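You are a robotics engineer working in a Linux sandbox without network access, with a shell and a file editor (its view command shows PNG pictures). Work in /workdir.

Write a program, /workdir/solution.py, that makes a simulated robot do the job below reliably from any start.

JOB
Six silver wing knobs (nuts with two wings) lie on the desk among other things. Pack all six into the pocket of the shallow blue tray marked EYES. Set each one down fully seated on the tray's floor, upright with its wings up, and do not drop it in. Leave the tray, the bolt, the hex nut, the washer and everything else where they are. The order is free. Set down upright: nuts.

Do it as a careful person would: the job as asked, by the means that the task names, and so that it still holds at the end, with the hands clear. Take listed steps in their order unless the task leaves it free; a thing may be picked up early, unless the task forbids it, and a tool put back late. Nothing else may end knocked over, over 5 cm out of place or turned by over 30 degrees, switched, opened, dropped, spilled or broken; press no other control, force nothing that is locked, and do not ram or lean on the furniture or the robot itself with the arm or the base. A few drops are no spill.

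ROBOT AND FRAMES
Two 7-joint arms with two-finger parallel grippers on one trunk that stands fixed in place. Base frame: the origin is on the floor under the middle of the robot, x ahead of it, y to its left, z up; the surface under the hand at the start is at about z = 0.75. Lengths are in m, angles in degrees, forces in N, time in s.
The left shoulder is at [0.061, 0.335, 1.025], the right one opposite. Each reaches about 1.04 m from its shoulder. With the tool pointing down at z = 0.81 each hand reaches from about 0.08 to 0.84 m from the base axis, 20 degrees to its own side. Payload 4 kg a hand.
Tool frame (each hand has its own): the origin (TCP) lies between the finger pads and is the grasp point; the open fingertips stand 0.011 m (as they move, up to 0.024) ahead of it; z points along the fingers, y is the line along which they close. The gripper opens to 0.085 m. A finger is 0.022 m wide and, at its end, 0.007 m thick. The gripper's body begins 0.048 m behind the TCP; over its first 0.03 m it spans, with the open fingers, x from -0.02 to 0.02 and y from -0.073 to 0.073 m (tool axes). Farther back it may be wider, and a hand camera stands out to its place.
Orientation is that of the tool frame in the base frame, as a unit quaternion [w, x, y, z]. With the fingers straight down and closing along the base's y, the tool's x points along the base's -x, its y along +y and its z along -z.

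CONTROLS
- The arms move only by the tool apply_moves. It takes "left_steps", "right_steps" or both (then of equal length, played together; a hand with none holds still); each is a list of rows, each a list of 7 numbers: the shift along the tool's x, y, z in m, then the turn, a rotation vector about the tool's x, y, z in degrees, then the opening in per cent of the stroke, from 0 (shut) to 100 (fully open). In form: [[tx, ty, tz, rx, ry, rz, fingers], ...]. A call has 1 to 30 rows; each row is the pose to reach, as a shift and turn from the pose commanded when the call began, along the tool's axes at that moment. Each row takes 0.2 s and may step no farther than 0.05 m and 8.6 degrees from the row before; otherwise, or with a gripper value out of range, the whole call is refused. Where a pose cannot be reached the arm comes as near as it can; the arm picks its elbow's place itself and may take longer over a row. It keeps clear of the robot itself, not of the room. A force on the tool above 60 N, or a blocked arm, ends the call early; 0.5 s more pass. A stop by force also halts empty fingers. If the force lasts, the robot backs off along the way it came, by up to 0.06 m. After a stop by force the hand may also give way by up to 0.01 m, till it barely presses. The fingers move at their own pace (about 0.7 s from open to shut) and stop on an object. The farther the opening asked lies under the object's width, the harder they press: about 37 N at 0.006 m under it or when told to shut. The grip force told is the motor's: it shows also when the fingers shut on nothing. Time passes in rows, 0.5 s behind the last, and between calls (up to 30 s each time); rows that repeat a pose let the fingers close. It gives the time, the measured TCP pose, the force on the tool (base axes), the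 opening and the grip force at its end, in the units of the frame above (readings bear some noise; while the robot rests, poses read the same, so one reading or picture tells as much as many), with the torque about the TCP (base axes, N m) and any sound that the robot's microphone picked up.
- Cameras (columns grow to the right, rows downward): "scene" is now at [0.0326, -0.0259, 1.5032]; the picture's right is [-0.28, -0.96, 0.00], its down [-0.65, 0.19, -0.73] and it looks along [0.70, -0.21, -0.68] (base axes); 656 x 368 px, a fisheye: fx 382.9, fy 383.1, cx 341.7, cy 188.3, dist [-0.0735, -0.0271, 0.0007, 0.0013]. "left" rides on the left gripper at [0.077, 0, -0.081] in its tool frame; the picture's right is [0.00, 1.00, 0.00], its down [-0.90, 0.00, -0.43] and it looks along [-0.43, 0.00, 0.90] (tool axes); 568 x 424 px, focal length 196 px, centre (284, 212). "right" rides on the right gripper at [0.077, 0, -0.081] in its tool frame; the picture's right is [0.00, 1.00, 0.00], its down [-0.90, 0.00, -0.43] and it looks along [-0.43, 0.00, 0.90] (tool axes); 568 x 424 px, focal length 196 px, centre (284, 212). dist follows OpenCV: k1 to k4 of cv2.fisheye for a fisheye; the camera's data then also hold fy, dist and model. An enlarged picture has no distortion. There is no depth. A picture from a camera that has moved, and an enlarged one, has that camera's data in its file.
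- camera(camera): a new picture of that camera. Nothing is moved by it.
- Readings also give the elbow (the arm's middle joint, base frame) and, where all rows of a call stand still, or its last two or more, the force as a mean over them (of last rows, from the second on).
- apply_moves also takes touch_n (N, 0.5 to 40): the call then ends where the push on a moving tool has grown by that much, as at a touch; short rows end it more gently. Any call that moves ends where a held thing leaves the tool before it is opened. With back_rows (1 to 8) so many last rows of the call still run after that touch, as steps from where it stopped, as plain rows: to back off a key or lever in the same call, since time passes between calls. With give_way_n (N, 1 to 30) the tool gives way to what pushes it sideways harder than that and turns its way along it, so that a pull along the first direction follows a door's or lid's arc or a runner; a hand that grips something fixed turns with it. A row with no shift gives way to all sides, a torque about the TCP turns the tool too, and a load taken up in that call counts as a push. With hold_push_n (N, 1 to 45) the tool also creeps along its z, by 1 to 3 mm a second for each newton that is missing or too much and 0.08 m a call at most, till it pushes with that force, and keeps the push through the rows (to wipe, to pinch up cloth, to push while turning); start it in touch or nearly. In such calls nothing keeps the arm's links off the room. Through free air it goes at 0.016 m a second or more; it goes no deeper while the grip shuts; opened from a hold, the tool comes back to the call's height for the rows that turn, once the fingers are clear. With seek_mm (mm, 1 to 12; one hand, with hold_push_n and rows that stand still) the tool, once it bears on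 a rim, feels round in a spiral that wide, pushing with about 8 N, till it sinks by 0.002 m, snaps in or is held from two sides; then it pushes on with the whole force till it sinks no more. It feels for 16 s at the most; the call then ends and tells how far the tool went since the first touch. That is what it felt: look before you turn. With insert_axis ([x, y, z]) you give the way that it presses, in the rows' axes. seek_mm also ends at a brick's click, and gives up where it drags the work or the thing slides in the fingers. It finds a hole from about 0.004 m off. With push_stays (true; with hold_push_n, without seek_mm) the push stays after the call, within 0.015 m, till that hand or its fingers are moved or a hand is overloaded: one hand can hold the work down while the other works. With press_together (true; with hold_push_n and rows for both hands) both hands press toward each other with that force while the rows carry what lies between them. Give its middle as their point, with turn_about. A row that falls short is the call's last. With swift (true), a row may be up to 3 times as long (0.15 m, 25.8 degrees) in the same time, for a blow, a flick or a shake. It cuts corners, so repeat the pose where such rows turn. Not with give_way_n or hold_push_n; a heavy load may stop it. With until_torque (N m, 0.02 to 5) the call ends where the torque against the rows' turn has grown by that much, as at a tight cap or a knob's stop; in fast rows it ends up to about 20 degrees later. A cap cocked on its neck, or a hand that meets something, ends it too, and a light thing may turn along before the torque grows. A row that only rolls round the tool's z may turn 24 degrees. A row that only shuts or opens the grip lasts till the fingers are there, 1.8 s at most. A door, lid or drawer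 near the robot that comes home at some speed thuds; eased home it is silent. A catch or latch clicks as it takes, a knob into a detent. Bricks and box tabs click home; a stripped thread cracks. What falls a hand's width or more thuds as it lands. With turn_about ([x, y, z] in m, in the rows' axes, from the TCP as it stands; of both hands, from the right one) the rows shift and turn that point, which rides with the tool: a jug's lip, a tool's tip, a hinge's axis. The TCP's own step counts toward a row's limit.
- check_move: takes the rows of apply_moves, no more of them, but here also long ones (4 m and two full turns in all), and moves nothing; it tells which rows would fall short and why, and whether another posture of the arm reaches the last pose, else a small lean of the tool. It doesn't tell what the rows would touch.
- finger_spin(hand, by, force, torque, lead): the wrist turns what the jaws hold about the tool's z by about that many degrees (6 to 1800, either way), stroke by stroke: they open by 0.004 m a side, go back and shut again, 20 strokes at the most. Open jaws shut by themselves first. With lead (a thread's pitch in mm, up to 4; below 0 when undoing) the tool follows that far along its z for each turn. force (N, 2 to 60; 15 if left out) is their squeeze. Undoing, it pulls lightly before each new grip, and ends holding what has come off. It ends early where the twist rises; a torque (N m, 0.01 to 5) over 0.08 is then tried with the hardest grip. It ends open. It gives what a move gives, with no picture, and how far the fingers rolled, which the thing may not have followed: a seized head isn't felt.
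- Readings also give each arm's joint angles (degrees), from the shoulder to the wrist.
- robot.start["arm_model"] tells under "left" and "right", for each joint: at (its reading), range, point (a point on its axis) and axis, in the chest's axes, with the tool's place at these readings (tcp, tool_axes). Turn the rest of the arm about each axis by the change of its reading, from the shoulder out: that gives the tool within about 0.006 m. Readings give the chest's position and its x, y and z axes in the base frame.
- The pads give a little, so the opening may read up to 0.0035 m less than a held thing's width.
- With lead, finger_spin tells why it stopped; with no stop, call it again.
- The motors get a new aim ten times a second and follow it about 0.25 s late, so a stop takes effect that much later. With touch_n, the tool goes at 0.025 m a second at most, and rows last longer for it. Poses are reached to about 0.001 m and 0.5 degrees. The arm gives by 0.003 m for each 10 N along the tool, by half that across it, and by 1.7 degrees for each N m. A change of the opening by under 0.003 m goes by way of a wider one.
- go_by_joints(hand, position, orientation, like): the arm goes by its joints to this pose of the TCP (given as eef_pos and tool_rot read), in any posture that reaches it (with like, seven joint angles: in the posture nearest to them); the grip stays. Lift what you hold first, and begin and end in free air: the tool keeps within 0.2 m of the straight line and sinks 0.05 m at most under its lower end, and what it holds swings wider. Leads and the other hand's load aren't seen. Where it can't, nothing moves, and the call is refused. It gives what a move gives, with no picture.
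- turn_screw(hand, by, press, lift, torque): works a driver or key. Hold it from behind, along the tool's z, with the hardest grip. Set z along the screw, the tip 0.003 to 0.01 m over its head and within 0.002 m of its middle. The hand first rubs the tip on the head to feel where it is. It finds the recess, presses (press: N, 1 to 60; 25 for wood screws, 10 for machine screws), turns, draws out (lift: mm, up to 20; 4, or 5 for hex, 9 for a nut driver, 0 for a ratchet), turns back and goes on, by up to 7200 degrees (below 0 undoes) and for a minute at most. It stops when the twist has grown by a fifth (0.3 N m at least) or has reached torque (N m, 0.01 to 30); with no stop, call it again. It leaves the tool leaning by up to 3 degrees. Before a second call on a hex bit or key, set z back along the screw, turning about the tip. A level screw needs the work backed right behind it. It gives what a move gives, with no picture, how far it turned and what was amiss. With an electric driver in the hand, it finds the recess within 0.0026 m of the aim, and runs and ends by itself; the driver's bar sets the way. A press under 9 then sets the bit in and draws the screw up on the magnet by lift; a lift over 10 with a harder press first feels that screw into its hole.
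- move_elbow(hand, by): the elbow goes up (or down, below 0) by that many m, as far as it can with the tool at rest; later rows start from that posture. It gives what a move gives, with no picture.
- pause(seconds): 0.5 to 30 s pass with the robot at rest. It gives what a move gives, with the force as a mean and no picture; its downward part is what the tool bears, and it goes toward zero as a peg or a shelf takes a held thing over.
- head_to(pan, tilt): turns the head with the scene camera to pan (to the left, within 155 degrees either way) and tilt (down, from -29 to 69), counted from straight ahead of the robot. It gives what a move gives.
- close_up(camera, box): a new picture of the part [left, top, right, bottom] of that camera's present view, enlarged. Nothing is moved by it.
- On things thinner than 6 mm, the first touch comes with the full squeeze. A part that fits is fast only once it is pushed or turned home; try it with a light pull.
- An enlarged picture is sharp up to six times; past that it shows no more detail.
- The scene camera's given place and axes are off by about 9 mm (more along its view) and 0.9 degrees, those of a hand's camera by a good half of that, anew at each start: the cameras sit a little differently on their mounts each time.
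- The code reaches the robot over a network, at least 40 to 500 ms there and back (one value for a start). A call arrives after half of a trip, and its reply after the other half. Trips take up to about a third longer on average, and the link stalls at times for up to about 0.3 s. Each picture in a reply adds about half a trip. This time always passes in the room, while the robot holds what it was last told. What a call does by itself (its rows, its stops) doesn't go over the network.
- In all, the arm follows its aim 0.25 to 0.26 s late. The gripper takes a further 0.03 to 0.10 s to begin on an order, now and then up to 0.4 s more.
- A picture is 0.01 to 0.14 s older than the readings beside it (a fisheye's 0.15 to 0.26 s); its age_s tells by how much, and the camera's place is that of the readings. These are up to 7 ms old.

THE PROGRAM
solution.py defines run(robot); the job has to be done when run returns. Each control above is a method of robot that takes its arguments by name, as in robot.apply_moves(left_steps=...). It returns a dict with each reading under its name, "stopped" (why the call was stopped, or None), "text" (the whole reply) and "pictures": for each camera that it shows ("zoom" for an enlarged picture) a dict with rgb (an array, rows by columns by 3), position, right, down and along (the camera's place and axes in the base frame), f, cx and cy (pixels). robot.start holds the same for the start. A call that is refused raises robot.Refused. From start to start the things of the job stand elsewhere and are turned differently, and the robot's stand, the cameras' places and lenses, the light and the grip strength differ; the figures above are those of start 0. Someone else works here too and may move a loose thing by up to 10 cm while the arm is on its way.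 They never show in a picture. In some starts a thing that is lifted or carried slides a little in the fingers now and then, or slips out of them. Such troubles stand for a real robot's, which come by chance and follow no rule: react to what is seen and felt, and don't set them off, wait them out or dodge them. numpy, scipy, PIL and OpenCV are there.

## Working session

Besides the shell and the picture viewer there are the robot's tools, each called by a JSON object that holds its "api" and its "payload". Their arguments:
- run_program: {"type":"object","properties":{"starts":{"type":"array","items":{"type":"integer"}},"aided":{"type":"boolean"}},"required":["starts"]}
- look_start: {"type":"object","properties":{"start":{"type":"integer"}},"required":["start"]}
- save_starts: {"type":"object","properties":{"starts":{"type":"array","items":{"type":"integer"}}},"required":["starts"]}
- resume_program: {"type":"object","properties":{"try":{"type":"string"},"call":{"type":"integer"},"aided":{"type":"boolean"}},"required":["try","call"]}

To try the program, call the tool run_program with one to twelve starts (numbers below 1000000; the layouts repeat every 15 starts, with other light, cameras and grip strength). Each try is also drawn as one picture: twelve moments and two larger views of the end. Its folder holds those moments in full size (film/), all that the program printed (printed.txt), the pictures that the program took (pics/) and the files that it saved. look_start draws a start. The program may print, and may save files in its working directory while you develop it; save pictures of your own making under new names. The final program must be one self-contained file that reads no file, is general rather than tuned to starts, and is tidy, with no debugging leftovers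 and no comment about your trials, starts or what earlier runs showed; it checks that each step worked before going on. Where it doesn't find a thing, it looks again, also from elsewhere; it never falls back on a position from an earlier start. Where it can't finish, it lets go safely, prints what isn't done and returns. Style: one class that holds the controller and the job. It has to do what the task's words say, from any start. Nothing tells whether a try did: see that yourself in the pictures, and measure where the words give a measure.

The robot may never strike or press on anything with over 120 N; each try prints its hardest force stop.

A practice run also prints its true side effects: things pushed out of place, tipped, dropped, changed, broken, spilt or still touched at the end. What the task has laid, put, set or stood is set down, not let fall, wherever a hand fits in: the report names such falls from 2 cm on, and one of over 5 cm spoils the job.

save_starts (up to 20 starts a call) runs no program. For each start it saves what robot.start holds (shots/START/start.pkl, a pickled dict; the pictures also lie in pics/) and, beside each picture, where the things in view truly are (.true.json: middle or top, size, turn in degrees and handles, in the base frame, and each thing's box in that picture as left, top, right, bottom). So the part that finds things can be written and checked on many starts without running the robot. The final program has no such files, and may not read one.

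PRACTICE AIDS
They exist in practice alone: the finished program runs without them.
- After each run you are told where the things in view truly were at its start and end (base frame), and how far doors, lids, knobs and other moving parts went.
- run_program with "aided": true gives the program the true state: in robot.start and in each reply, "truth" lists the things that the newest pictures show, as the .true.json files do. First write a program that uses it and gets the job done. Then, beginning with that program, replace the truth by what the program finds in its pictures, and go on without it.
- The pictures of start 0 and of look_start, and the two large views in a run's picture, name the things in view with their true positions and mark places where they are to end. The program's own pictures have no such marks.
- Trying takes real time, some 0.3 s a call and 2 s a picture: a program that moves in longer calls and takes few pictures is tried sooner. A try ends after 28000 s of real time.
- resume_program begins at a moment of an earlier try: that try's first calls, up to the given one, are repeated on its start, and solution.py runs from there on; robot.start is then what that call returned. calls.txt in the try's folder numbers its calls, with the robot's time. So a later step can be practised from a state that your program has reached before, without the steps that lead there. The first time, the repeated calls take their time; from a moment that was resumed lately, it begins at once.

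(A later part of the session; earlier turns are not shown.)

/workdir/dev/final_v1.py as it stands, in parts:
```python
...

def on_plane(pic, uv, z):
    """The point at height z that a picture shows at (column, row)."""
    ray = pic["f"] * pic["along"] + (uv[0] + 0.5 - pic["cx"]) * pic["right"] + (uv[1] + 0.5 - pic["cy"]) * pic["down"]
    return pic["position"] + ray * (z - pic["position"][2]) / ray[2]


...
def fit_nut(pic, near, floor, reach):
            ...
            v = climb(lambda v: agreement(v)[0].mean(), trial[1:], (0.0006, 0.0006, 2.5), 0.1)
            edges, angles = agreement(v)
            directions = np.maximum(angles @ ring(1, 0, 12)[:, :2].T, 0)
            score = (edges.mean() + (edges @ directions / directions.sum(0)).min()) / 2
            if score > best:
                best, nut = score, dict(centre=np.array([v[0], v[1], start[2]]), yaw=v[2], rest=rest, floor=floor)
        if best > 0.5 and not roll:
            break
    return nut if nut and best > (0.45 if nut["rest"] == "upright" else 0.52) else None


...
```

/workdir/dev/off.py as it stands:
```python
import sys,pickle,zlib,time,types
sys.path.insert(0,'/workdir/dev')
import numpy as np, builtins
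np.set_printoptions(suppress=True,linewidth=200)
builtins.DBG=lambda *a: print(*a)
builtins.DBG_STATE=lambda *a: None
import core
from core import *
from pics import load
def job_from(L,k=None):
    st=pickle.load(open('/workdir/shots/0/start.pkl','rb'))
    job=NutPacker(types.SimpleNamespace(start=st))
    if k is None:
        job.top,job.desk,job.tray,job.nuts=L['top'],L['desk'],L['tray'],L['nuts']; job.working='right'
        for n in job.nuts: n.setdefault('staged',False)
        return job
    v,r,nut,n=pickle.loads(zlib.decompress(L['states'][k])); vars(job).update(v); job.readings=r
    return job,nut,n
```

```bash
cd /workdir; cat solution.py | sed -n 560,1091p | cut -c1-200 | head -270
```

```text
        return self.readings[hand + "_grip_width"]

    def clear_the_view(self):
        """Brings both arms into their usual posture and out of the head camera's view of the desk."""
        for hand, side in SIDES.items():
            if np.abs(np.subtract(self.readings[hand + "_joint angles"], POSTURE)).max() > 75:
                x, y, _, yaw, tilt = self.pose(hand)
                self.play(hand, np.linspace(self.pose(hand), (min(x, 0.45), y, 1.19, yaw, tilt), 12))
                self.readings = self.robot.go_by_joints(hand=hand, position=[0.45, side * 0.22, 1.19],
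                                                        orientation=[0, 0, 1, 0], like=POSTURE)
            _, y, _, yaw, _ = self.pose(hand)
            self.move(hand, np.array([0.4, y, 0.96, yaw + side * 40, 0]), PARKED[hand])

    def take_turn(self, hand):
        """Makes a hand the working one, or neither of them, and parks the other."""
        if self.working not in (None, hand):
            self.travel(self.working, PARKED[self.working])
        self.working = hand

    # ---------------------------------------------------------------------------------------------- planning

    def other_things(self):
        """The height map less the tray and the nuts, whose shapes are known. It ends a little off the desk."""
        top = self.top.copy()
        if self.tray is not None:
            top[footprint(tray_rim(self.tray), 0.02)] = 0
        for nut in self.nuts:
            top[round_nut(nut)] = 0
        gap, nearest = ndimage.distance_transform_edt(~self.desk, CELL, return_indices=True)
        return np.where(gap < 0.05, top[tuple(nearest)], 0)

    def distance(self, points):
        """How far points are from the height map, the tray's walls and the nuts other than the one in work."""
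        if self.field is None:
            self.field = distance_field(self.other_things())
        level = np.clip(np.searchsorted(LEVELS, points[..., 2] - DESK_Z, "right") - 1, 0, None)
        distance = self.field[(level, *cells(points))]
        low = points[..., 2] < DESK_Z + 0.07
        some, nearest = points[low], distance[low]
        if self.tray is not None:
            nearest = np.minimum(nearest, distance_to_walls(self.tray, some))
        for nut in self.nuts:
            if nut is not self.target:
                near = np.abs(some - nut["centre"]).max(1) < 0.06
                nearest[near] = np.minimum(nearest[near], distance_to_nut(nut, some[near]))
        distance[low] = nearest
        return distance

    def space_at(self, points, height=0.006):
        """How much free room there is round points (x, y) at a height over the desk."""
        return self.distance(np.insert(points[:, :2], 2, DESK_Z + height, 1))

    def judge(self, hand, poses, shape):
        """The clearance of hand and forearm at each pose, and how far the arm is beyond its ease there."""
        wrist, elbow, beyond = arm_shape(SIDES[hand], poses)
        points = poses[:, None, :3] + shape[:, :3] @ tool_axes(poses).transpose(0, 2, 1)
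        forearm = wrist[:, None] + (elbow - wrist)[:, None] * np.linspace(0.1, 0.7, 7)[:, None]
        return np.minimum((self.distance(points) - shape[:, 3]).min(1), self.distance(forearm).min(1) - 0.06), beyond

    def costs(self, hand, poses, shape, comfortable, lift=0.0):
        """The cost of being at each pose, and of rising from it; infinite where that cannot be done."""
        beyond = np.maximum(*(arm_shape(SIDES[hand], p)[2] for p in (poses, raised(poses, lift))))
        cost = np.full(len(poses), np.inf)
        for some in np.array_split(np.flatnonzero(beyond <= 0), 1 + len(poses) // 500):
            clearance = self.judge(hand, poses[some], shape)[0]
            cost[some] = np.where(clearance > 0.0012, risk(clearance, comfortable), np.inf)
        return cost + 0.2 * np.maximum(1 + beyond / 25, 0) ** 2

    def travel(self, hand, goal):
        """Goes to a pose by a short route that keeps clear of things, and a load low over the desk."""
        start = self.pose(hand)
        width = max(self.openings[hand], self.readings[hand + "_grip_width"])
        shape = hand_shape(width, self.grip["load"] if self.grip else None, 0.008)
        ends, beyond_ends = self.judge(hand, np.array([start, goal]), shape)
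        lowest = min(start[2], goal[2])
        if ends[1] < -0.002:
            raise RuntimeError(f"there is no room for the {hand} hand where it is to go")

        def assess(vias, samples):
            """For routes by way of two poses each: their cost, and how much clearance and reach they lack."""
            corners = np.concatenate([[[start]] * len(vias), vias, [[goal]] * len(vias)], 1)
            legs = np.diff(corners, axis=1)
            poses = corners[:, :-1, None] + legs[:, :, None] * np.linspace(0, 1, samples + 1)[1:, None]
            clearance, beyond = (v.reshape(poses.shape[:3]) for v in self.judge(hand, poses.reshape(-1, 5), shape))
            beyond = np.maximum(beyond - max(beyond_ends.max(), 0) - 5, 0)
            needed = [c - 0.0015 + 0.3 * np.maximum(apart(poses, end) - 0.03, 0) for c, end in zip(ends, (start, goal))]
            lack = np.maximum(np.minimum(np.minimum(*needed), 0.007) - clearance, 0) * 1000 + beyond
            toll = 1 + 3 * risk(clearance, 0.025) + 2 * lack
            if self.grip:
                toll += 60 * (poses[..., 2] - lowest) + 10 * ~self.desk[cells(poses)]
            lengths = np.linalg.norm(legs * (1, 1, 1, 0.001, 0.003), axis=2)
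            return (lengths * toll.mean(2)).sum(1), clearance.min((1, 2)), lack.max((1, 2))

        straight = np.linspace(start, goal, 4)[1:3]
        for attempt in range(7):
            vias = straight
            for spread in (1, 0.7, 0.5, 0.3, 0.2, 0.1) if attempt else ():
                trials = vias + spread * self.random.normal(size=(60, 2, 5)) * (0.08, 0.08, 0.02 * attempt, 40, 15)
                trials[..., 2] = np.maximum(trials[..., 2], lowest)
                trials[0] = vias
                vias = trials[assess(trials, 8 + 3 * attempt)[0].argmin()]
            _, clearance, lack = assess(vias[None], 60)
            if not lack and (attempt or clearance > min(0.025, ends.min() - 0.002)):
                corners = [*vias, goal] if attempt else [goal]
                return self.move(hand, *corners, step=0.018 if self.grip or clearance < 0.015 else 0.035)
        raise RuntimeError(f"the {hand} hand finds no clear way")

    def go_to_see(self, target, distance, hands=SIDES, angles=(0, 12, 24), slant=0):
        """Brings a hand camera to where it sees a point, at one of some angles to the fingers; returns the hand.

        A slanting view is taken from a side from which there was none lately.
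        """
        yaw, tilt, angle = (v.ravel() for v in np.meshgrid(np.arange(-30, 400, 15), (-24, -12, 0, 12, 24), angles))
        poses = np.column_stack([np.zeros((len(yaw), 3)), yaw, tilt])
        axes = tool_axes(poses)
        sight = axes[..., 2] * np.cos(np.radians(angle))[:, None] - axes[..., 0] * np.sin(np.radians(angle))[:, None]
        eyes = (target[0], target[1], DESK_Z) - distance * sight
        poses[:, :3] = eyes - axes @ EYE
        stale = sum(0.015 * slant * np.exp(-apart(eyes, place) / 0.05) for place, _ in self.views)
        options = []
        for hand in hands:
            cost = self.costs(hand, poses, hand_shape(self.openings[hand], step=0.008), 0.04)
            cost += 0.01 * np.abs(np.abs(angle - tilt) - slant) + 0.003 * np.abs(tilt)
            cost += 0.001 * np.abs(yaw - self.pose(hand)[3]) + 0.4 * (hand != self.working)
            cost += np.where(poses[:, 2] < DESK_Z + 0.07, np.inf, 0) + stale
            options.append((cost.min(), hand, cost.argmin()))
        cost, hand, k = min(options)
        if not np.isfinite(cost):
            raise RuntimeError("no hand gets a view of that place")
        self.take_turn(hand)
        self.travel(hand, poses[k])
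        return hand

    def best_place(self, hand, grip, spots, floor):
        """The cost and the pose for setting a held nut down on the best of some spots (x, y, wings' yaw, cost)."""
        spots = np.vstack([spots - np.outer(spots[:, 2] // 180 - k, (0, 0, 180, 0)) for k in range(-1, 3)])
        poses = np.zeros((len(spots), 5))
        poses[:, 3:] = (grip["skew"], grip["tilt"] + grip["swing"])
        shape = hand_shape(grip["width"] + NARROW_GAP, grip["load"])
        poses[:, 2] = floor - (grip["load"] @ tool_axes(poses[0])[2]).min()
        poses[:, 3] += spots[:, 2]
        poses[:, :2] = spots[:, :2] - (tool_axes(poses) @ grip["centre"])[:, :2]
        cost = self.costs(hand, poses, shape, 0.008, CARRY_HEIGHT) + spots[:, 3]
        change = np.abs(poses - grip["pose"])
        cost += 0.0003 * change[:, 3] + 0.3 * ((apart(poses, grip["pose"]) > 0.008) | (change[:, 3] > 6))
        return cost.min(), poses[cost.argmin()]

    def tray_spots(self, anywhere=False):
        """The free slots of the tray, or all of its free floor, as spots for best_place()."""
        spin = turn("z", self.tray[2])[:2, :2].T
        slots = np.array(SLOTS) @ spin + self.tray[:2]
        slots = slots[self.space_at(slots) > HUB_FOOT + 0.004]
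        if not anywhere:
            return np.array([(*slot, self.tray[2] + 90 + skew, (skew / 50) ** 2) for slot in slots
                             for skew in (0, 12, -12, 24, -24)]).reshape(-1, 4)
        points = np.mgrid[-0.052:0.053:0.004, -0.032:0.033:0.004].reshape(2, -1).T @ spin + self.tray[:2]
        points = points[self.space_at(points) > HUB_FOOT + 0.005]
        off_slot = np.min([apart(points, slot) for slot in slots] + [np.full(len(points), 0.03)], 0)
        return np.array([(*points[k], self.tray[2] + yaw, 20 * off_slot[k]) for k in np.argsort(off_slot)[:60]
                         for yaw in range(0, 180, 22)]).reshape(-1, 4)

    def desk_spots(self, near):
        """Roomy spots on the desk that both hands reach, as spots for best_place()."""
        points = np.mgrid[0.38:0.7:0.02, -0.2:0.21:0.02].reshape(2, -1).T
        points = points[(room(self.desk)[cells(points)] > 0.03) & ~self.in_tray(points, 0.03)]
        cost = 20 * np.maximum(0.05 - self.space_at(points), 0) + 10 * np.maximum(0.14 - self.space_at(points, 0.08), 0)
        cost += 0.3 * apart(points, near) + apart(points, (0.5, 0)) ** 2
        return np.array([(*points[k], yaw, cost[k]) for k in np.argsort(cost)[:24:2] for yaw in range(0, 180, 30)])

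    def in_tray(self, points, margin=0.0):
        if self.tray is None:
            return False
        across = (points[..., :2] - self.tray[:2]) @ turn("z", self.tray[2])[:2, :2]
        return np.all(np.abs(across) < TRAY_HALF + margin, -1)

    def tries(self, nut):
        return sum(apart(nut["centre"], point) < 0.025 for point in self.troubles)

    def best_pick(self, hand, grip, doubt):
        """The cost of taking a nut with a grip, the hand, and the grip with its best pose."""
        cost = self.costs(hand, grip["poses"], hand_shape(grip["opening"]), 0.012, 0.06) + grip["cost"]
        change = np.abs(grip["poses"][:, 3:] - self.pose(hand)[3:])
        cost += 0.0003 * change[:, 0] + 0.1 * (change.max(1) > 20) + 0.15 * (hand != self.working)
        cost += doubt * self.random.random(len(cost))
        return cost.min(), hand, dict(grip, pose=grip["poses"][cost.argmin()])

    def best_transfer(self, nut, picks, tray_too=True):
        """Of some picks, the one with the best place for the nut: its cost, hand, grip, pose and floor.

        A slot of the tray comes first, then a handier spot on the desk, and last any other room in the tray.
        """
        destinations = [(1.2 + nut["moves"], self.desk_spots(nut["centre"]), DESK_Z)]
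        if tray_too and nut["rest"] == "upright":
            destinations += [(toll, self.tray_spots(toll > 0), DESK_Z + TRAY_FLOOR) for toll in (0, 2.1)]
        best = (HOPELESS,)
        for toll, spots, floor in sorted(destinations, key=lambda d: d[0]):
            for cost, hand, grip in sorted(picks, key=lambda pick: pick[0])[:24]:
                if len(spots) and toll + cost + 0.3 < best[0]:
                    more, pose = self.best_place(hand, grip, spots, floor)
                    if toll + cost + more < best[0]:
                        best = (toll + cost + more, hand, grip, pose, floor)
        return best

    def plan(self, nut):
        """The hand and the grip with which to take a nut; awkward grips are weighed only if the plain ones won't do."""
        self.target = nut
        for awkward, enough in ((0.3, 1.0), (np.inf, HOPELESS)):
            picks = [self.best_pick(hand, grip, 0.3 * self.tries(nut))
                     for grip in grips(nut) if grip["cost"] < awkward for hand in SIDES]
            best = self.best_transfer(nut, picks)
            if best[0] < enough:
                return best[1:3]
        raise RuntimeError("no grip and place suit a nut")

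    def plan_place(self, hand, nut, tray_too):
        """The pose at which to set the held nut down, and the pose above it from which to do so."""
        best = self.best_transfer(nut, [(0, hand, self.grip)], tray_too)
        if best[0] == HOPELESS:
            raise RuntimeError("there is no place for the nut in hand")
        pose, floor = best[3:]
        return pose, raised(pose, CARRY_HEIGHT + DESK_Z - floor)

    # ----------------------------------------------------------------------------------------------- looking

    def carve(self, pic, bare):
        """Lowers the height map to the rays along which a picture shows the bare desk.

        The desk's mirror image in a glossy wall looks like shaded desk, so that counts only if two views agree.
        """
        bare = cv2.erode(bare, np.ones((3, 3), np.uint8))
        light = gradients(pic["rgb"], 0.8)[0].mean(2)
        self.top = np.minimum(self.top, ceiling(pic, bare & (light > np.percentile(light, 90) - 0.3)))
        heights = ceiling(pic, bare)
        for place, earlier in self.views[-8:]:
            if apart(place, pic["position"]) > 0.05:
                self.top = np.minimum(self.top, np.maximum(heights, earlier))
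        self.views = self.views[-8:] + [(pic["position"], heights)]

    def look_with_head(self):
        """Finds the desk and a first height map, with a margin for the doubt about the head camera's place."""
        self.readings = self.robot.head_to(pan=0, tilt=52)
        pic = self.robot.close_up(camera="scene", box=DESK_BOX)["pictures"]["zoom"]
        doubt = cv2.getStructuringElement(cv2.MORPH_ELLIPSE, (1 + 2 * round(0.022 * pic["f"]),) * 2)
        bare = bare_desk(pic)
        but_for_small_things = cv2.erode(cv2.morphologyEx(bare, cv2.MORPH_CLOSE, doubt, iterations=2), doubt)
        self.top = np.minimum(ceiling(pic, cv2.erode(bare, doubt)),
                              np.maximum(ceiling(pic, bare & but_for_small_things), 0.04))
        labels = ndimage.label(from_above(pic, bare, 0))[0]
        self.desk = room(hull_of((labels == np.bincount(labels[labels > 0]).argmax()) & (self.top == 0))) > 0.004

    def calibrate(self, hand):
        """Finds where the hand's camera really sits, by looking at its own fingers against the bare desk."""
        self.set_fingers(hand, STROKE / 2)
        points = np.mgrid[0.36:0.7:0.02, -0.3:0.31:0.02].reshape(2, -1).T
        space = room(self.desk & (self.top < 0.05))[cells(points)] + 0.05 * SIDES[hand] * points[:, 1]
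        for k in np.argsort(-space)[:80:10]:
            try:
                self.go_to_see(points[k], 0.26, [hand], angles=(42,), slant=20)
            except RuntimeError:
                continue
            pic = self.robot.close_up(camera=hand, box=FINGER_BOX)["pictures"]["zoom"]
            offset, score = fit_mount(pic, self.readings[hand + "_grip_width"])
            if score > 0.7:
                self.mounts[hand] = offset
                return
        raise RuntimeError(f"the {hand} camera does not see its fingers")

    def look(self, hand):
        """Takes a picture with a hand and updates the tray and the map; returns it and where small things lie."""
        pic = self.robot.camera(camera=hand)["pictures"][hand]
```

```bash
cd /workdir; cat solution.py | sed -n 830,1091p
```

```text
        pic = shifted(pic, self.mounts[hand])
        bare, blue = bare_desk(pic), blueness(pic["rgb"]) > 0.15
        self.carve(pic, bare)
        self.update_tray(pic, blue)
        plain = from_above(pic, bare | blue, 0.006)
        peaks = glints(pic) & (ndimage.uniform_filter(plain * 1.0, 41) > 0.2) & (room(~self.desk) < 0.06)
        labels = ndimage.label(~plain)[0]
        for label in np.unique(labels[peaks & (self.top == 0)]):
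            if 0 < (labels == label).sum() * CELL ** 2 < 0.002:
                self.top[labels == label] = np.maximum(self.top[labels == label], 0.012)
        open_desk = room(from_above(pic, bare, 0.006))
        self.nuts = [nut for nut in self.nuts if open_desk[cells(nut["centre"])] < 0.004]
        self.field = None
        return pic, CORNER + CELL * np.argwhere(peaks)

    def update_tray(self, pic, blue):
        """Takes the tray's place from a picture if that shows it better or elsewhere; nuts in it go along."""
        patches = room(from_above(pic, blue, TRAY_HEIGHT / 2) & self.desk) > 0.008
        count, _, sizes, middles = cv2.connectedComponentsWithStats(patches.astype(np.uint8))
        if count < 2:
            return
        middle = CORNER + CELL * middles[1 + sizes[1:, 4].argmax(), ::-1]
        starts = [(*middle, yaw) for yaw in range(0, 180, 45)] + ([] if self.tray is None else [self.tray])
        tray, score = fit_tray(pic, starts)
        if score < 0.45:
            return
        if self.tray is not None:
            turned = (tray[2] - self.tray[2] + 90) % 180 - 90
            if score < self.tray_score and apart(tray, self.tray) < 0.007 and abs(turned) < 4.5:
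                return
            tray[2] = self.tray[2] + turned
            for nut in self.nuts:
                if self.in_tray(nut["centre"]):
                    nut["centre"][:2] = tray[:2] + turn("z", turned)[:2, :2] @ (nut["centre"][:2] - self.tray[:2])
                    nut["yaw"] += turned
        self.tray, self.tray_score = tray, min(score, 0.85)

    def examine(self, hand, pic, spot, reach=0.012):
        """Looks closely at a spot that a picture shows; returns the wing nut there, if there is one."""
        floor = DESK_Z + TRAY_FLOOR * self.in_tray(spot)
        point = np.array([spot[0], spot[1], floor + 0.008])
        uv, size = project(pic, point), np.array(pic["rgb"].shape[1::-1])
        half = np.array([4 / 3, 1]) * 0.04 * pic["f"] / max((point - pic["position"]) @ pic["along"], 0.08)
        if np.any(uv < half / 2) or np.any(uv > size - half / 2):
            return None
        box = np.r_[np.maximum(uv - half, 0), np.minimum(uv + half, size)].astype(int).tolist()
        close = shifted(self.robot.close_up(camera=hand, box=box)["pictures"]["zoom"], self.mounts[hand])
        nut = fit_nut(close, spot, floor, reach)
        if nut is None:
            return None
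        known = min(self.nuts, key=lambda other: apart(other["centre"], nut["centre"]), default=None)
        if known is None or apart(known["centre"], nut["centre"]) > 0.013:
            known = dict(moves=0)
            self.nuts.append(known)
        known.update(nut)
        self.field = None
        return known

    def forget(self, nut):
        self.nuts = [other for other in self.nuts if other is not nut]
        self.field = None

    def confirm(self, hand, nut):
        """Checks that a nut is still where it was seen, and measures it anew."""
        pic, _ = self.look(hand)
        if self.examine(hand, pic, nut["centre"]) is not nut:
            self.forget(nut)
            raise RuntimeError("a nut is no longer where it was seen")

    def scan(self, hand, near):
        """Takes a picture and examines the small things in it, from a point outward, while nuts are missing."""
        pic, spots = self.look(hand)
        for spot in sorted(spots, key=lambda spot: apart(spot, near)):
            new = all(apart(spot, nut["centre"]) > 0.02 for nut in self.nuts)
            if len(self.nuts) < NUT_COUNT and new and apart(spot, near) < 0.3:
                self.examine(hand, pic, spot)

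    def visit(self, point, distance, hands=SIDES, slant=0):
        """Scans the desk round a point, if a hand can get a view of it."""
        try:
            self.scan(self.go_to_see(point, distance, hands, slant=slant), point)
        except RuntimeError as trouble:
            print("Skipping a view, as", trouble)

    def survey_points(self, hand):
        """Points from whose views a hand sees its half of the desk."""
        points = CORNER + CELL * np.argwhere(self.desk)
        front = points[:, 0].min()
        edges = np.percentile(points[points[:, 0] < front + 0.15, 1], (0, 100))
        middle, half = edges.mean(), SIDES[hand] * np.ptp(edges) / 2
        return [(front + 0.08, middle + 0.6 * half), (front + 0.22, middle + 0.3 * half)]

    def survey(self):
        for hand in SIDES:
            self.take_turn(hand)
            self.calibrate(hand)
            self.scan(hand, self.pose(hand))
            for point in self.survey_points(hand):
                self.visit(point, 0.32, [hand])

    def search(self, last_seen, thoroughly):
        """Looks for missing nuts or the tray: where one was last seen, then all over the desk from other sides."""
        points = [last_seen] * 2 + [point for hand in SIDES for point in self.survey_points(hand)]
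        if thoroughly:
            grid = np.mgrid[0.2:1:0.12, -0.65:0.5:0.12].reshape(2, -1).T + 0.12 * self.random.random(2)
            grid = grid[(self.desk & (self.top < 0.03))[cells(grid)]]
            points += list(grid[grid[:, 0] < grid[:, 0].min() + 0.4])
        for k, point in enumerate(points):
            if point is not None and (len(self.nuts) < NUT_COUNT or self.tray is None):
                self.visit(point, 0.26, slant=0 if k == 1 else 24)

    # --------------------------------------------------------------------------------------------------- job

    def holding(self, hand):
        return abs(self.readings[hand + "_grip_width"] - self.grip["reading"]) < 0.0012 + 0.15 * self.grip["reading"]

    def pick(self, nut):
        """Looks at a nut from just above, takes hold of it and lifts it; returns the hand."""
        hand, grip = self.plan(nut)
        for _ in range(3):
            self.take_turn(hand)
            self.openings[hand] = grip["opening"]
            self.travel(hand, raised(grip["pose"], 0.06))
            self.confirm(hand, nut)
            before = hand
            hand, grip = self.plan(nut)
            change = raised(grip["pose"], 0.06) - self.pose(before)
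            if hand == before and np.linalg.norm(change[:3]) < 0.02 and np.linalg.norm(change[3:]) < 25:
                break
        self.take_turn(hand)
        self.openings[hand] = grip["opening"]
        self.travel(hand, raised(grip["pose"], 0.04))
        short, _ = self.lower(hand, grip["pose"])
        if short > 0.003:
            raise RuntimeError("the fingers met something before they were round the nut")
        self.grip = dict(grip, source=self.pose(hand))
        self.set_fingers(hand, 0)
        if not self.holding(hand):
            raise RuntimeError("the fingers did not close on the nut as they should")
        self.top[round_nut(nut)] = 0
        self.forget(nut)
        self.move(hand, raised(self.pose(hand), CARRY_HEIGHT + DESK_Z - nut["floor"]), step=0.012)
        return hand

    def hover_over_place(self, hand, nut, tray_too):
        """Carries the held nut to a place that is still free when seen from just above; returns its pose there."""
        pose, above = self.plan_place(hand, nut, tray_too)
        for _ in range(4):
            self.travel(hand, above)
            self.grip["pose"] = pose
            self.look(hand)
            pose, above = self.plan_place(hand, nut, tray_too)
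            if apart(pose, self.grip["pose"]) < 0.008 and abs(pose[3] - self.grip["pose"][3]) < 15:
                break
        self.travel(hand, above)
        return pose

    def let_go(self, hand):
        self.set_fingers(hand, max(self.readings[hand + "_grip_width"] + 0.002, self.grip["width"]) + NARROW_GAP)
        self.grip = None

    def place(self, hand, nut):
        """Sets the held nut down by touch; returns where it stands. If the tray won't take it, the desk does."""
        for tray_too in (True, True, False, False):
            pose = self.hover_over_place(hand, nut, tray_too)
            above = self.pose(hand)
            short, touched = self.lower(hand, raised(pose, -OVERSHOOT))
            if not self.holding(hand):
                raise RuntimeError("the nut left the fingers")
            if touched and short - OVERSHOOT < 0.009:
                spot = self.pose(hand)[:3] + self.axes(hand) @ self.grip["centre"]
                self.let_go(hand)
                self.move(hand, raised(self.pose(hand), 0.06), step=0.012)
                return spot
            self.move(hand, above, step=0.012)
        raise RuntimeError("the nut did not come down on the floor")

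    def transfer(self, nut):
        """Moves one nut and checks, from above, how it stands."""
        hand = self.pick(nut)
        skew = self.grip["skew"]
        spot = self.place(hand, nut)
        nut.update(centre=spot, yaw=self.pose(hand)[3] - skew, moves=nut["moves"] + 1)
        self.nuts.append(nut)
        self.target = None
        self.confirm(self.go_to_see(spot, 0.22), nut)

    def recover(self):
        """After a failed step: puts back what is held, if anything is, and lifts the hand clear."""
        hand = self.working
        if self.grip:
            if self.readings[hand + "_grip_width"] > 0.002 and self.pose(hand)[2] > self.grip["source"][2] + 0.01:
                try:
                    self.travel(hand, raised(self.grip["source"], CARRY_HEIGHT))
                except RuntimeError as trouble:
                    print("Setting the nut down here, as", trouble)
                self.lower(hand, raised(self.pose(hand), self.grip["source"][2] - self.pose(hand)[2] - OVERSHOOT))
            self.let_go(hand)
        pose = self.pose(hand)
        self.play(hand, np.linspace(pose, raised(pose, max(DESK_Z + 0.09 - pose[2], 0)), 7))

    def is_packed(self, nut):
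        """Whether a nut stands in the tray. One that fell in is set down anew, unless no grip reaches it."""
        return self.in_tray(nut["centre"]) and nut["rest"] == "upright" and (nut["moves"] or self.tries(nut) > 1)

    def unpacked(self):
        return NUT_COUNT - sum(bool(self.is_packed(nut)) for nut in self.nuts)

    def next_nut(self):
        """Of the nuts still to do: first those that lie loose in the tray, then those nearest the working hand."""
        todo = [nut for nut in self.nuts if not self.is_packed(nut) and self.tries(nut) < 6]
        side = SIDES[self.working]
        return min(todo, default=None,
                   key=lambda nut: (self.tries(nut) // 2, not self.in_tray(nut["centre"]), -side * nut["centre"][1]))

    def inspect(self):
        """Looks into the tray once more and measures every nut anew."""
        hand = self.go_to_see(self.tray, 0.22, angles=(0, 12))
        pic, _ = self.look(hand)
        for nut in list(self.nuts):
            if self.examine(hand, pic, nut["centre"], 0.006) is not nut:
                self.forget(nut)

    def pack(self):
        last_seen = None
        for _ in range(40):
            if not self.unpacked():
                self.inspect()
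                last_seen = self.tray
            self.search(last_seen, thoroughly=self.tray is None or self.next_nut() is None)
            nut = self.next_nut()
            if nut is None or self.tray is None:
                return
            try:
                self.transfer(nut)
            except (RuntimeError, self.robot.Refused) as trouble:
                print("Looking again, as", trouble)
                self.troubles.append(nut["centre"].copy())
                last_seen = self.pose(self.working) if self.grip else nut["centre"]
                self.recover()
                self.forget(nut)
            self.target = None

    def run(self):
        try:
            self.clear_the_view()
            self.look_with_head()
            self.survey()
            self.pack()
            self.take_turn(None)
        except (RuntimeError, self.robot.Refused) as trouble:
            print("Stopping, as", trouble)
            if self.working:
                self.recover()
        if self.unpacked():
            print(f"Not done: {self.unpacked()} of the six wing nuts do not stand upright in the tray.")
        else:
            print("All six wing nuts stand upright in the tray.")


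def run(robot):
    NutPacker(robot).run()
```

```bash
cd /workdir; cat runs/015_start101/calls.txt | sed -n 150,280p | awk '{printf "%s %s %s | ", $1,$2,$4} END {print ""}'; ls runs/015_start101/pics | grep png | tr '\n' ' '; cat runs/015_start101/pics/$(ls runs/015_start101/pics | grep zoom.json | sed -n 50p); cat dev/mont.py; cat dev/pics.py
```

```text
150 314.9 apply_moves | 151 316.5 apply_moves | 152 322.3 apply_moves | 153 325.8 apply_moves | 154 325.9 camera | 155 328.4 apply_moves | 156 329.7 apply_moves | 157 331.3 apply_moves | 158 333.2 apply_moves | 159 334.2 apply_moves | 160 336.1 apply_moves | 161 338.2 apply_moves | 162 338.4 camera | 163 339.5 close_up | 164 344.4 apply_moves | 165 344.5 camera | 166 345.3 close_up | 167 347.7 apply_moves | 168 348.9 apply_moves | 169 350.4 apply_moves | 170 352.0 apply_moves | 171 353.4 apply_moves | 172 354.9 apply_moves | 173 356.9 apply_moves | 174 359.2 apply_moves | 175 359.4 camera | 176 360.0 close_up | 177 363.2 apply_moves | 178 363.4 camera | 179 364.1 close_up | 180 366.5 apply_moves | 181 367.8 apply_moves | 182 369.2 apply_moves | 183 371.1 apply_moves | 184 372.1 apply_moves | 185 373.8 apply_moves | 186 380.7 apply_moves | 187 380.9 camera | 188 383.4 apply_moves | 189 384.7 apply_moves | 190 386.3 apply_moves | 191 388.2 apply_moves | 192 389.3 apply_moves | 193 391.4 apply_moves | 194 392.9 apply_moves | 195 393.1 camera | 196 394.2 close_up | 197 398.6 apply_moves | 198 398.8 camera | 199 399.7 close_up | 200 402.1 apply_moves | 201 403.4 apply_moves | 202 404.8 apply_moves | 203 406.5 apply_moves | 204 407.9 apply_moves | 205 409.6 apply_moves | 206 415.9 apply_moves | 207 416.0 camera | 208 418.4 apply_moves | 209 419.7 apply_moves | 210 421.1 apply_moves | 211 423.1 apply_moves | 212 424.2 apply_moves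 | 213 426.0 apply_moves | 214 428.4 apply_moves | 215 428.5 camera | 216 429.6 close_up | 217 438.0 apply_moves | 218 441.3 apply_moves | 219 441.4 camera | 220 442.3 close_up | 221 445.7 apply_moves | 222 450.6 apply_moves | 223 450.8 camera | 224 451.4 close_up | 225 460.2 apply_moves | 226 460.4 camera | 227 461.4 close_up | 228 464.8 apply_moves | 229 467.1 apply_moves | 230 467.2 camera | 231 468.3 close_up | 232 474.0 apply_moves | 233 474.2 camera | 234 474.8 close_up | 235 481.9 apply_moves | 236 482.1 camera | 237 483.2 close_up | 238 486.9 apply_moves | 239 492.4 apply_moves | 240 492.5 camera | 241 493.2 close_up | 242 503.5 apply_moves | 243 503.7 camera | 244 504.7 close_up | 245 512.8 apply_moves | 246 513.0 camera | 247 513.6 close_up | 248 519.2 apply_moves | 249 520.5 apply_moves | 250 522.0 apply_moves | 251 523.8 apply_moves | 252 524.9 apply_moves | 253 526.5 apply_moves | 254 531.1 apply_moves | 255 531.2 camera | 256 533.5 apply_moves | 257 534.8 apply_moves | 258 536.6 apply_moves | 259 538.7 apply_moves | 260 539.9 apply_moves | 261 541.8 apply_moves | 262 544.5 apply_moves | 263 544.6 camera | 264 545.5 close_up | 265 547.6 apply_moves | 266 547.7 camera | 267 548.7 close_up | 268 549.2 close_up | 269 549.7 close_up | 270 550.5 close_up | 271 551.0 close_up | 272 551.5 close_up | 273 555.2 apply_moves | 
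000_left.png 000_right.png 000_scene.png 010_zoom.png 014_zoom.png 015_left.png 016_zoom.png 017_zoom.png 019_zoom.png 020_zoom.png 021_zoom.png 024_left.png 025_zoom.png 026_zoom.png 027_zoom.png 028_zoom.png 030_zoom.png 031_zoom.png 032_zoom.png 033_zoom.png 037_left.png 038_zoom.png 039_zoom.png 040_zoom.png 041_zoom.png 043_zoom.png 044_zoom.png 045_zoom.png 046_zoom.png 053_zoom.png 054_right.png 055_zoom.png 056_zoom.png 058_zoom.png 059_zoom.png 060_zoom.png 061_zoom.png 063_zoom.png 064_zoom.png 065_zoom.png 066_zoom.png 070_right.png 071_zoom.png 072_zoom.png 073_zoom.png 076_right.png 080_right.png 081_zoom.png 085_right.png 086_zoom.png 089_right.png 090_zoom.png 093_right.png 094_zoom.png 098_right.png 099_zoom.png 103_right.png 104_zoom.png 114_right.png 123_right.png 124_zoom.png 126_right.png 127_zoom.png 136_right.png 145_right.png 146_zoom.png 149_right.png 150_zoom.png 159_right.png 167_right.png 168_zoom.png 173_left.png 174_zoom.png 176_left.png 177_zoom.png 188_left.png 196_left.png 197_zoom.png 200_left.png 201_zoom.png 210_left.png 211_zoom.png 214_left.png 215_zoom.png 223_left.png 232_left.png 233_zoom.png 235_left.png 236_zoom.png 245_left.png 254_left.png 255_zoom.png 258_right.png 259_zoom.png 262_right.png 263_zoom.png 266_right.png 267_zoom.png 270_right.png 271_zoom.png 273_right.png 274_zoom.png 277_right.png 278_zoom.png 281_right.png 282_zoom.png 284_right.png 285_zoom.png 288_right.png 289_zoom.png 297_right.png 306_right.png 307_zoom.png 309_right.png 310_zoom.png 311_zoom.png 312_zoom.png 313_zoom.png 314_zoom.png 315_zoom.png {"position": [0.5961, -0.0701, 0.8948], "right": [-0.8449, 0.5347, -0.0118], "down": [0.3876, 0.6274, 0.6754], "along": [0.3686, 0.5661, -0.7373], "f": 905.8, "cx": 247.1, "cy": 318.0, "age_s": 0.039}import sys
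from PIL import Image, ImageDraw
def mont(files,out,cols=3,scale=1.0):
    ims=[Image.open(f).convert('RGB') if isinstance(f,str) else Image.fromarray(f) for f in files]
    ims=[i.resize((int(i.width*scale),int(i.height*scale))) for i in ims]
    w=max(i.width for i in ims);h=max(i.height for i in ims)
    W=Image.new('RGB',(w*cols,h*((len(ims)+cols-1)//cols)))
    for k,i in enumerate(ims):
        if isinstance(files[k],str): ImageDraw.Draw(i).text((2,2),'/'.join(files[k].split('/')[-3::2]),fill=(255,255,0))
        W.paste(i,((k%cols)*w,(k//cols)*h))
    W.save(out)
if __name__=='__main__': mont(sys.argv[4:],sys.argv[1],int(sys.argv[2]),float(sys.argv[3]))
import pickle,sys,cv2,numpy as np
sys.path.insert(0,'/workdir/dev')
from mont import mont
def load(run):
    L=pickle.load(open(f'/workdir/runs/{run}/log.pkl','rb'))
    L['by']={n:dict(meta,rgb=cv2.imdecode(png,1),kw=kw,last=last,truth=tr,name=name) for n,name,kw,meta,png,last,tr in L['pics']}
    return L
if __name__=='__main__':
    L=load(sys.argv[1]); cols=int(sys.argv[2]); sc=float(sys.argv[3]); ims=[]
    for a in sys.argv[4:]:
        if a=='map':
            top=L['top']; im=cv2.applyColorMap(np.clip(top/0.15*255,0,255).astype(np.uint8),cv2.COLORMAP_JET)[...,::-1].copy(); im[~L['desk']]//=3
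            ims.append(np.ascontiguousarray(im[::-1,::-1]))
        else:
            ns=[n for n in L['by'] if int(a.split('-')[0])<=n<=int(a.split('-')[-1])]
            for n in ns:
                im=L['by'][n]['rgb'].copy(); cv2.putText(im,str(n),(5,25),0,0.9,(255,0,0),2); ims.append(im)
    mont(ims,'/workdir/dev/m.png',cols,sc)
```

```bash
cd /workdir/dev; P=../runs/015_start101/pics; python mont.py m.png 5 0.55 $(for n in 081 086 090 094 099 104 124 127 146 150 168 174 177 197 201 211 215 233 236 255 259 263 267 271 274 278 282 285 289 307; do echo $P/${n}_zoom.png; done); python -c "
from PIL import Image; print(Image.open('m.png').size)"
```

```text
(1560, 1398)
```

View /workdir/dev/m.png

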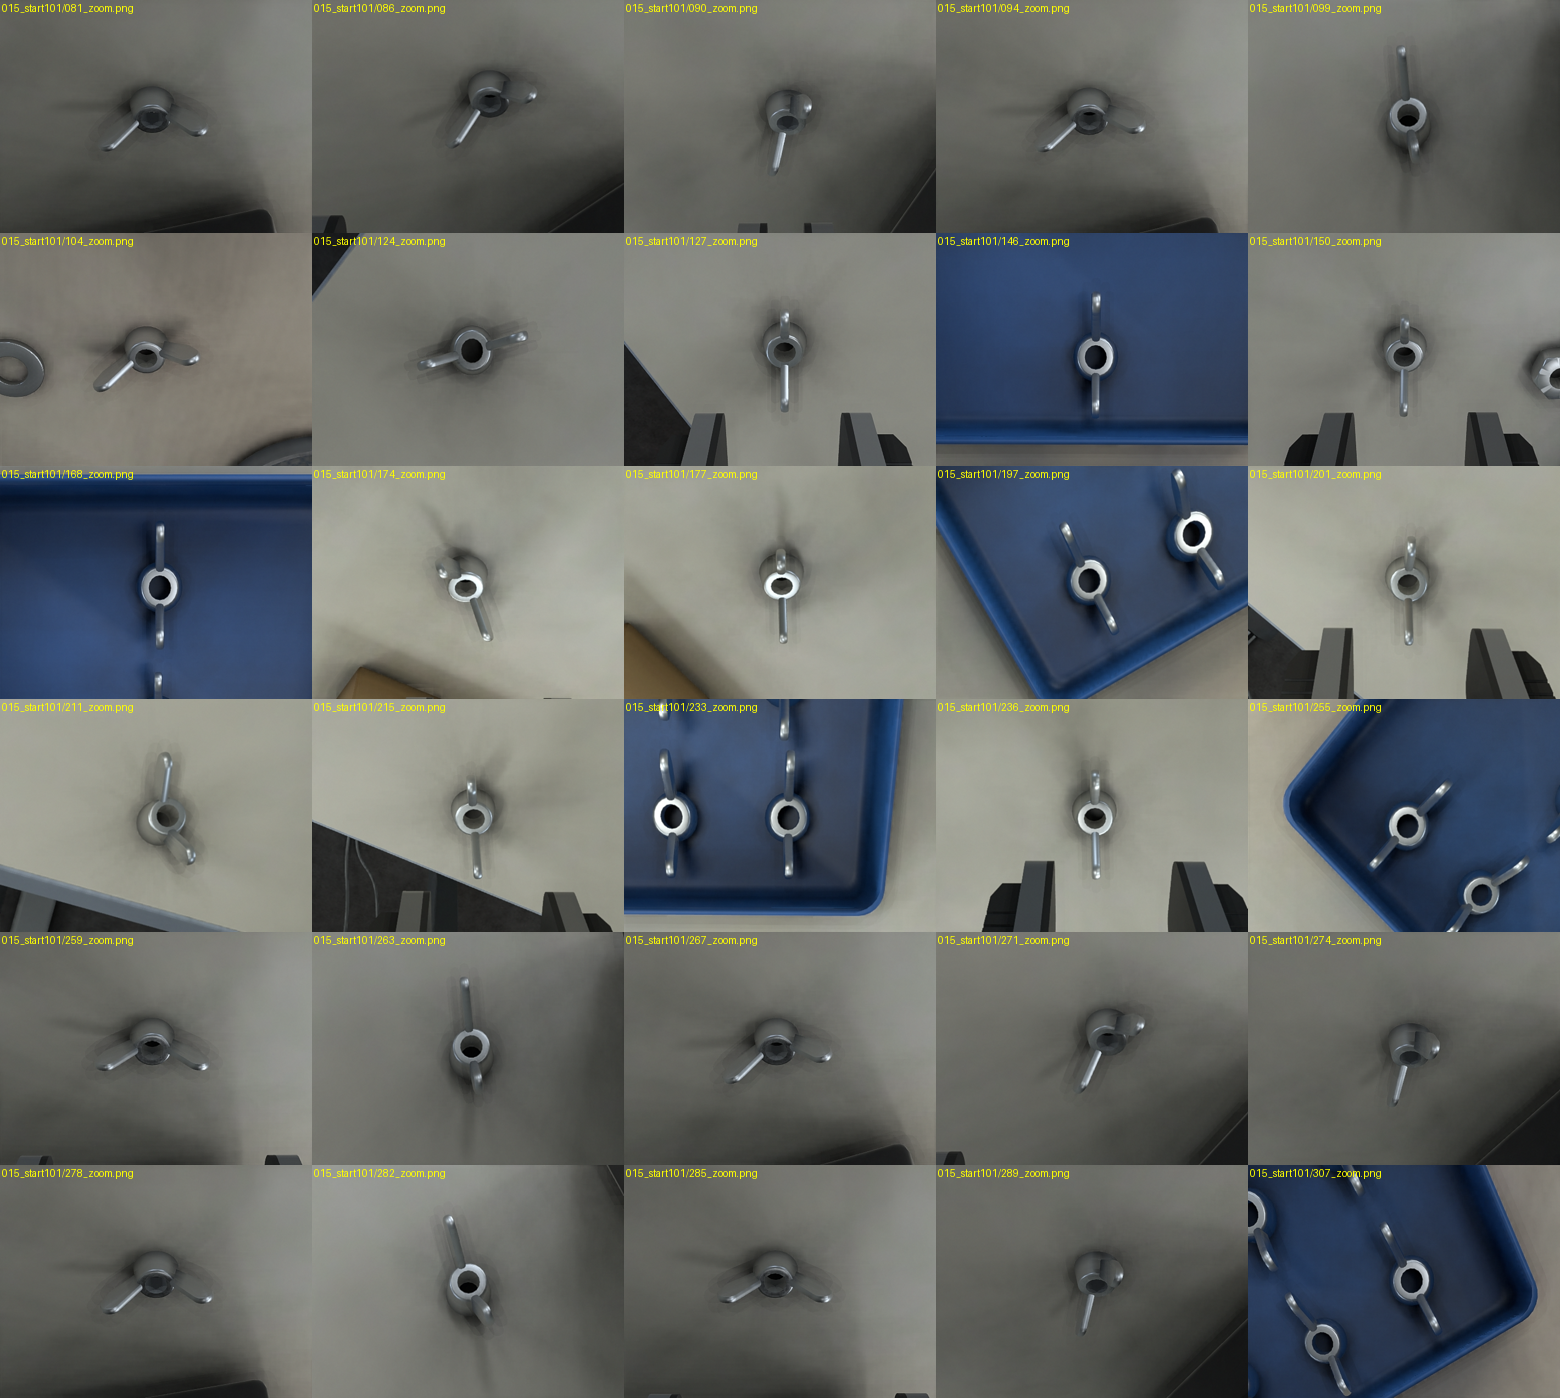

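```bash
cd /workdir/dev; cat t27.py; cat > t30.py <<'EOF'
import sys, json, re, numpy as np, importlib.util
from PIL import Image
src=open('/workdir/dev/final_v1.py').read()
src=src.replace('''    return nut if nut and best > (0.45 if nut["rest"] == "upright" else 0.52) else None''','''    return nut, best''')
S={}; exec(src,S)
def load(run,name):
    p=f'/workdir/runs/{run}/pics/{name}'
    d={k:(np.array(v) if isinstance(v,list) else v) for k,v in json.load(open(p+'.json')).items()}
    d['rgb']=np.array(Image.open(p+'.png').convert('RGB')); return d
if __name__=='__main__':
    run='015_start101'
    m={}
    for h,n in (('left','014_zoom'),('right','053_zoom')):
        m[h],sc=S['fit_mount'](load(run,n),0.0425); print(h,m[h],sc)
    for h,ns in (('right','081 086 090 094 099 104 127 259 263 267 271 274 278 282 285 289'),('left','174 177 201 211 215')):
        for n in ns.split():
            pic=S['shifted'](load(run,n+'_zoom'),m[h])
            H,W=pic['rgb'].shape[:2]
            spot=S['on_plane'](pic,(W/2,H/2),0.758)
            nut,best=S['fit_nut'](pic,spot,0.75,0.012)
            print(n,np.round(spot,4),np.round(nut['centre'],4),round(nut['yaw']%180,1),nut['rest'],round(best,3))
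EOF
python t30.py
```

```text
# fit scores of true and false candidates, from the logs
from off import *
from mont import mont
import re,os,ast
builtins.DBG=lambda *a:None
rows=[]
for run in sorted(os.listdir('../runs')):
    if run[:3] not in sys.argv[1:] or not os.path.exists(f'../runs/{run}/log.pkl'): continue
    L=load(run); n=0; truth=[]
    for l in open(f'../runs/{run}/dbg.txt'):
        if l.startswith('#'): n=int(l[1:].split()[0])
        if l.strip().startswith('fit ['):
            f=[ast.literal_eval(x) for x in re.findall(r"\('.*?\)",l)]; b=max(f,key=lambda x:x[3]); p=L['by'][n]
            T=[t for t in p['truth'] if t['name']=='wing nut']
            d=min([apart(t['centre'],b[1]) for t in T]+[9])
            rows.append((run,n,b,d,f[0][3],shifted(p,L['mounts'][p['kw']['camera']]) if (d>0.006 and b[3]>0.34) or (d<=0.006 and b[3]<0.45) else None))
true=[r for r in rows if r[3]<=0.006]; false=[r for r in rows if r[3]>0.006]
print(len(true),len(false))
bins=[-1,.2,.25,.3,.35,.4,.45,.5,.55,.6,1]
for name,R in (('true',true),('false',false)):
    for up in (True,False): print(name,'upright' if up else 'lying',np.histogram([r[2][3] for r in R if (r[2][0]=='upright')==up],bins)[0])
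ims=[]
for R,col in ((sorted(false,key=lambda r:-r[2][3]+0.1*(r[2][0]!='upright'))[:16],(255,0,0)),(sorted(true,key=lambda r:r[2][3])[:16],(0,255,0))):
  for run,n,b,d,u,p in R:
    if p is None: continue
    v=patch(p,np.r_[b[1],0.758],0.035,0.00045)['rgb']; cv2.putText(v,'%s#%d %s %.2f'%(run[-2:],n,b[0][-4:],b[3]),(2,12),0,0.42,col,1); ims.append(v)
mont(ims,'m.png',8,1)
left [-0.00858404  0.00144258 -0.00284582 -0.43940459] 0.8457312557916743
right [ 0.00041305  0.00179336 -0.00103457  0.32542805] 0.8534542312943001
081 [ 0.5074 -0.4027  0.758 ] [ 0.5075 -0.4043  0.7596] 88.7 upright 0.413
086 [ 0.5056 -0.4134  0.758 ] [ 0.5066 -0.4036  0.7596] 102.8 upright 0.5
090 [ 0.5052 -0.4021  0.758 ] [ 0.5085 -0.4031  0.7596] 85.4 upright 0.598
094 [ 0.5071 -0.4032  0.758 ] [ 0.5079 -0.4037  0.7596] 84.6 upright 0.418
099 [ 0.5069 -0.4024  0.758 ] [ 0.5081 -0.4033  0.7596] 81.6 upright 0.578
104 [ 0.5961 -0.269   0.758 ] [ 0.5953 -0.2734  0.7596] 55.2 upright 0.575
127 [ 0.4205 -0.1987  0.758 ] [ 0.4218 -0.1995  0.7596] 59.9 upright 0.595
259 [ 0.5077 -0.4035  0.758 ] [ 0.5071 -0.4044  0.7596] 88.2 upright 0.433
263 [ 0.5073 -0.4027  0.758 ] [ 0.5089 -0.4024  0.7596] 83.1 upright 0.574
267 [ 0.5078 -0.403   0.758 ] [ 0.5078 -0.404   0.7596] 86.1 upright 0.44
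271 [ 0.5038 -0.4086  0.758 ] [ 0.5058 -0.4021  0.7596] 89.9 upright 0.53
274 [ 0.5051 -0.4011  0.758 ] [ 0.5082 -0.404   0.7596] 91.0 upright 0.578
278 [ 0.5069 -0.4044  0.758 ] [ 0.5075 -0.4047  0.7596] 89.7 upright 0.438
282 [ 0.5093 -0.4023  0.758 ] [ 0.5096 -0.4024  0.7596] 83.4 upright 0.59
285 [ 0.5079 -0.4031  0.758 ] [ 0.5073 -0.4042  0.7596] 87.4 upright 0.446
289 [ 0.5065 -0.4028  0.758 ] [ 0.5085 -0.4033  0.7596] 83.6 upright 0.55
174 [0.6508 0.0134 0.758 ] [0.6519 0.0136 0.7596] 56.8 upright 0.623
177 [0.6524 0.0128 0.758 ] [0.6525 0.0138 0.7596] 61.4 upright 0.69
201 [0.6017 0.1657 0.758 ] [0.6004 0.1648 0.7596] 133.0 upright 0.663
211 [0.5195 0.1832 0.758 ] [0.5169 0.183  0.7596] 115.4 upright 0.559
215 [0.5174 0.183  0.758 ] [0.5155 0.1827 0.7596] 121.1 upright 0.641
```

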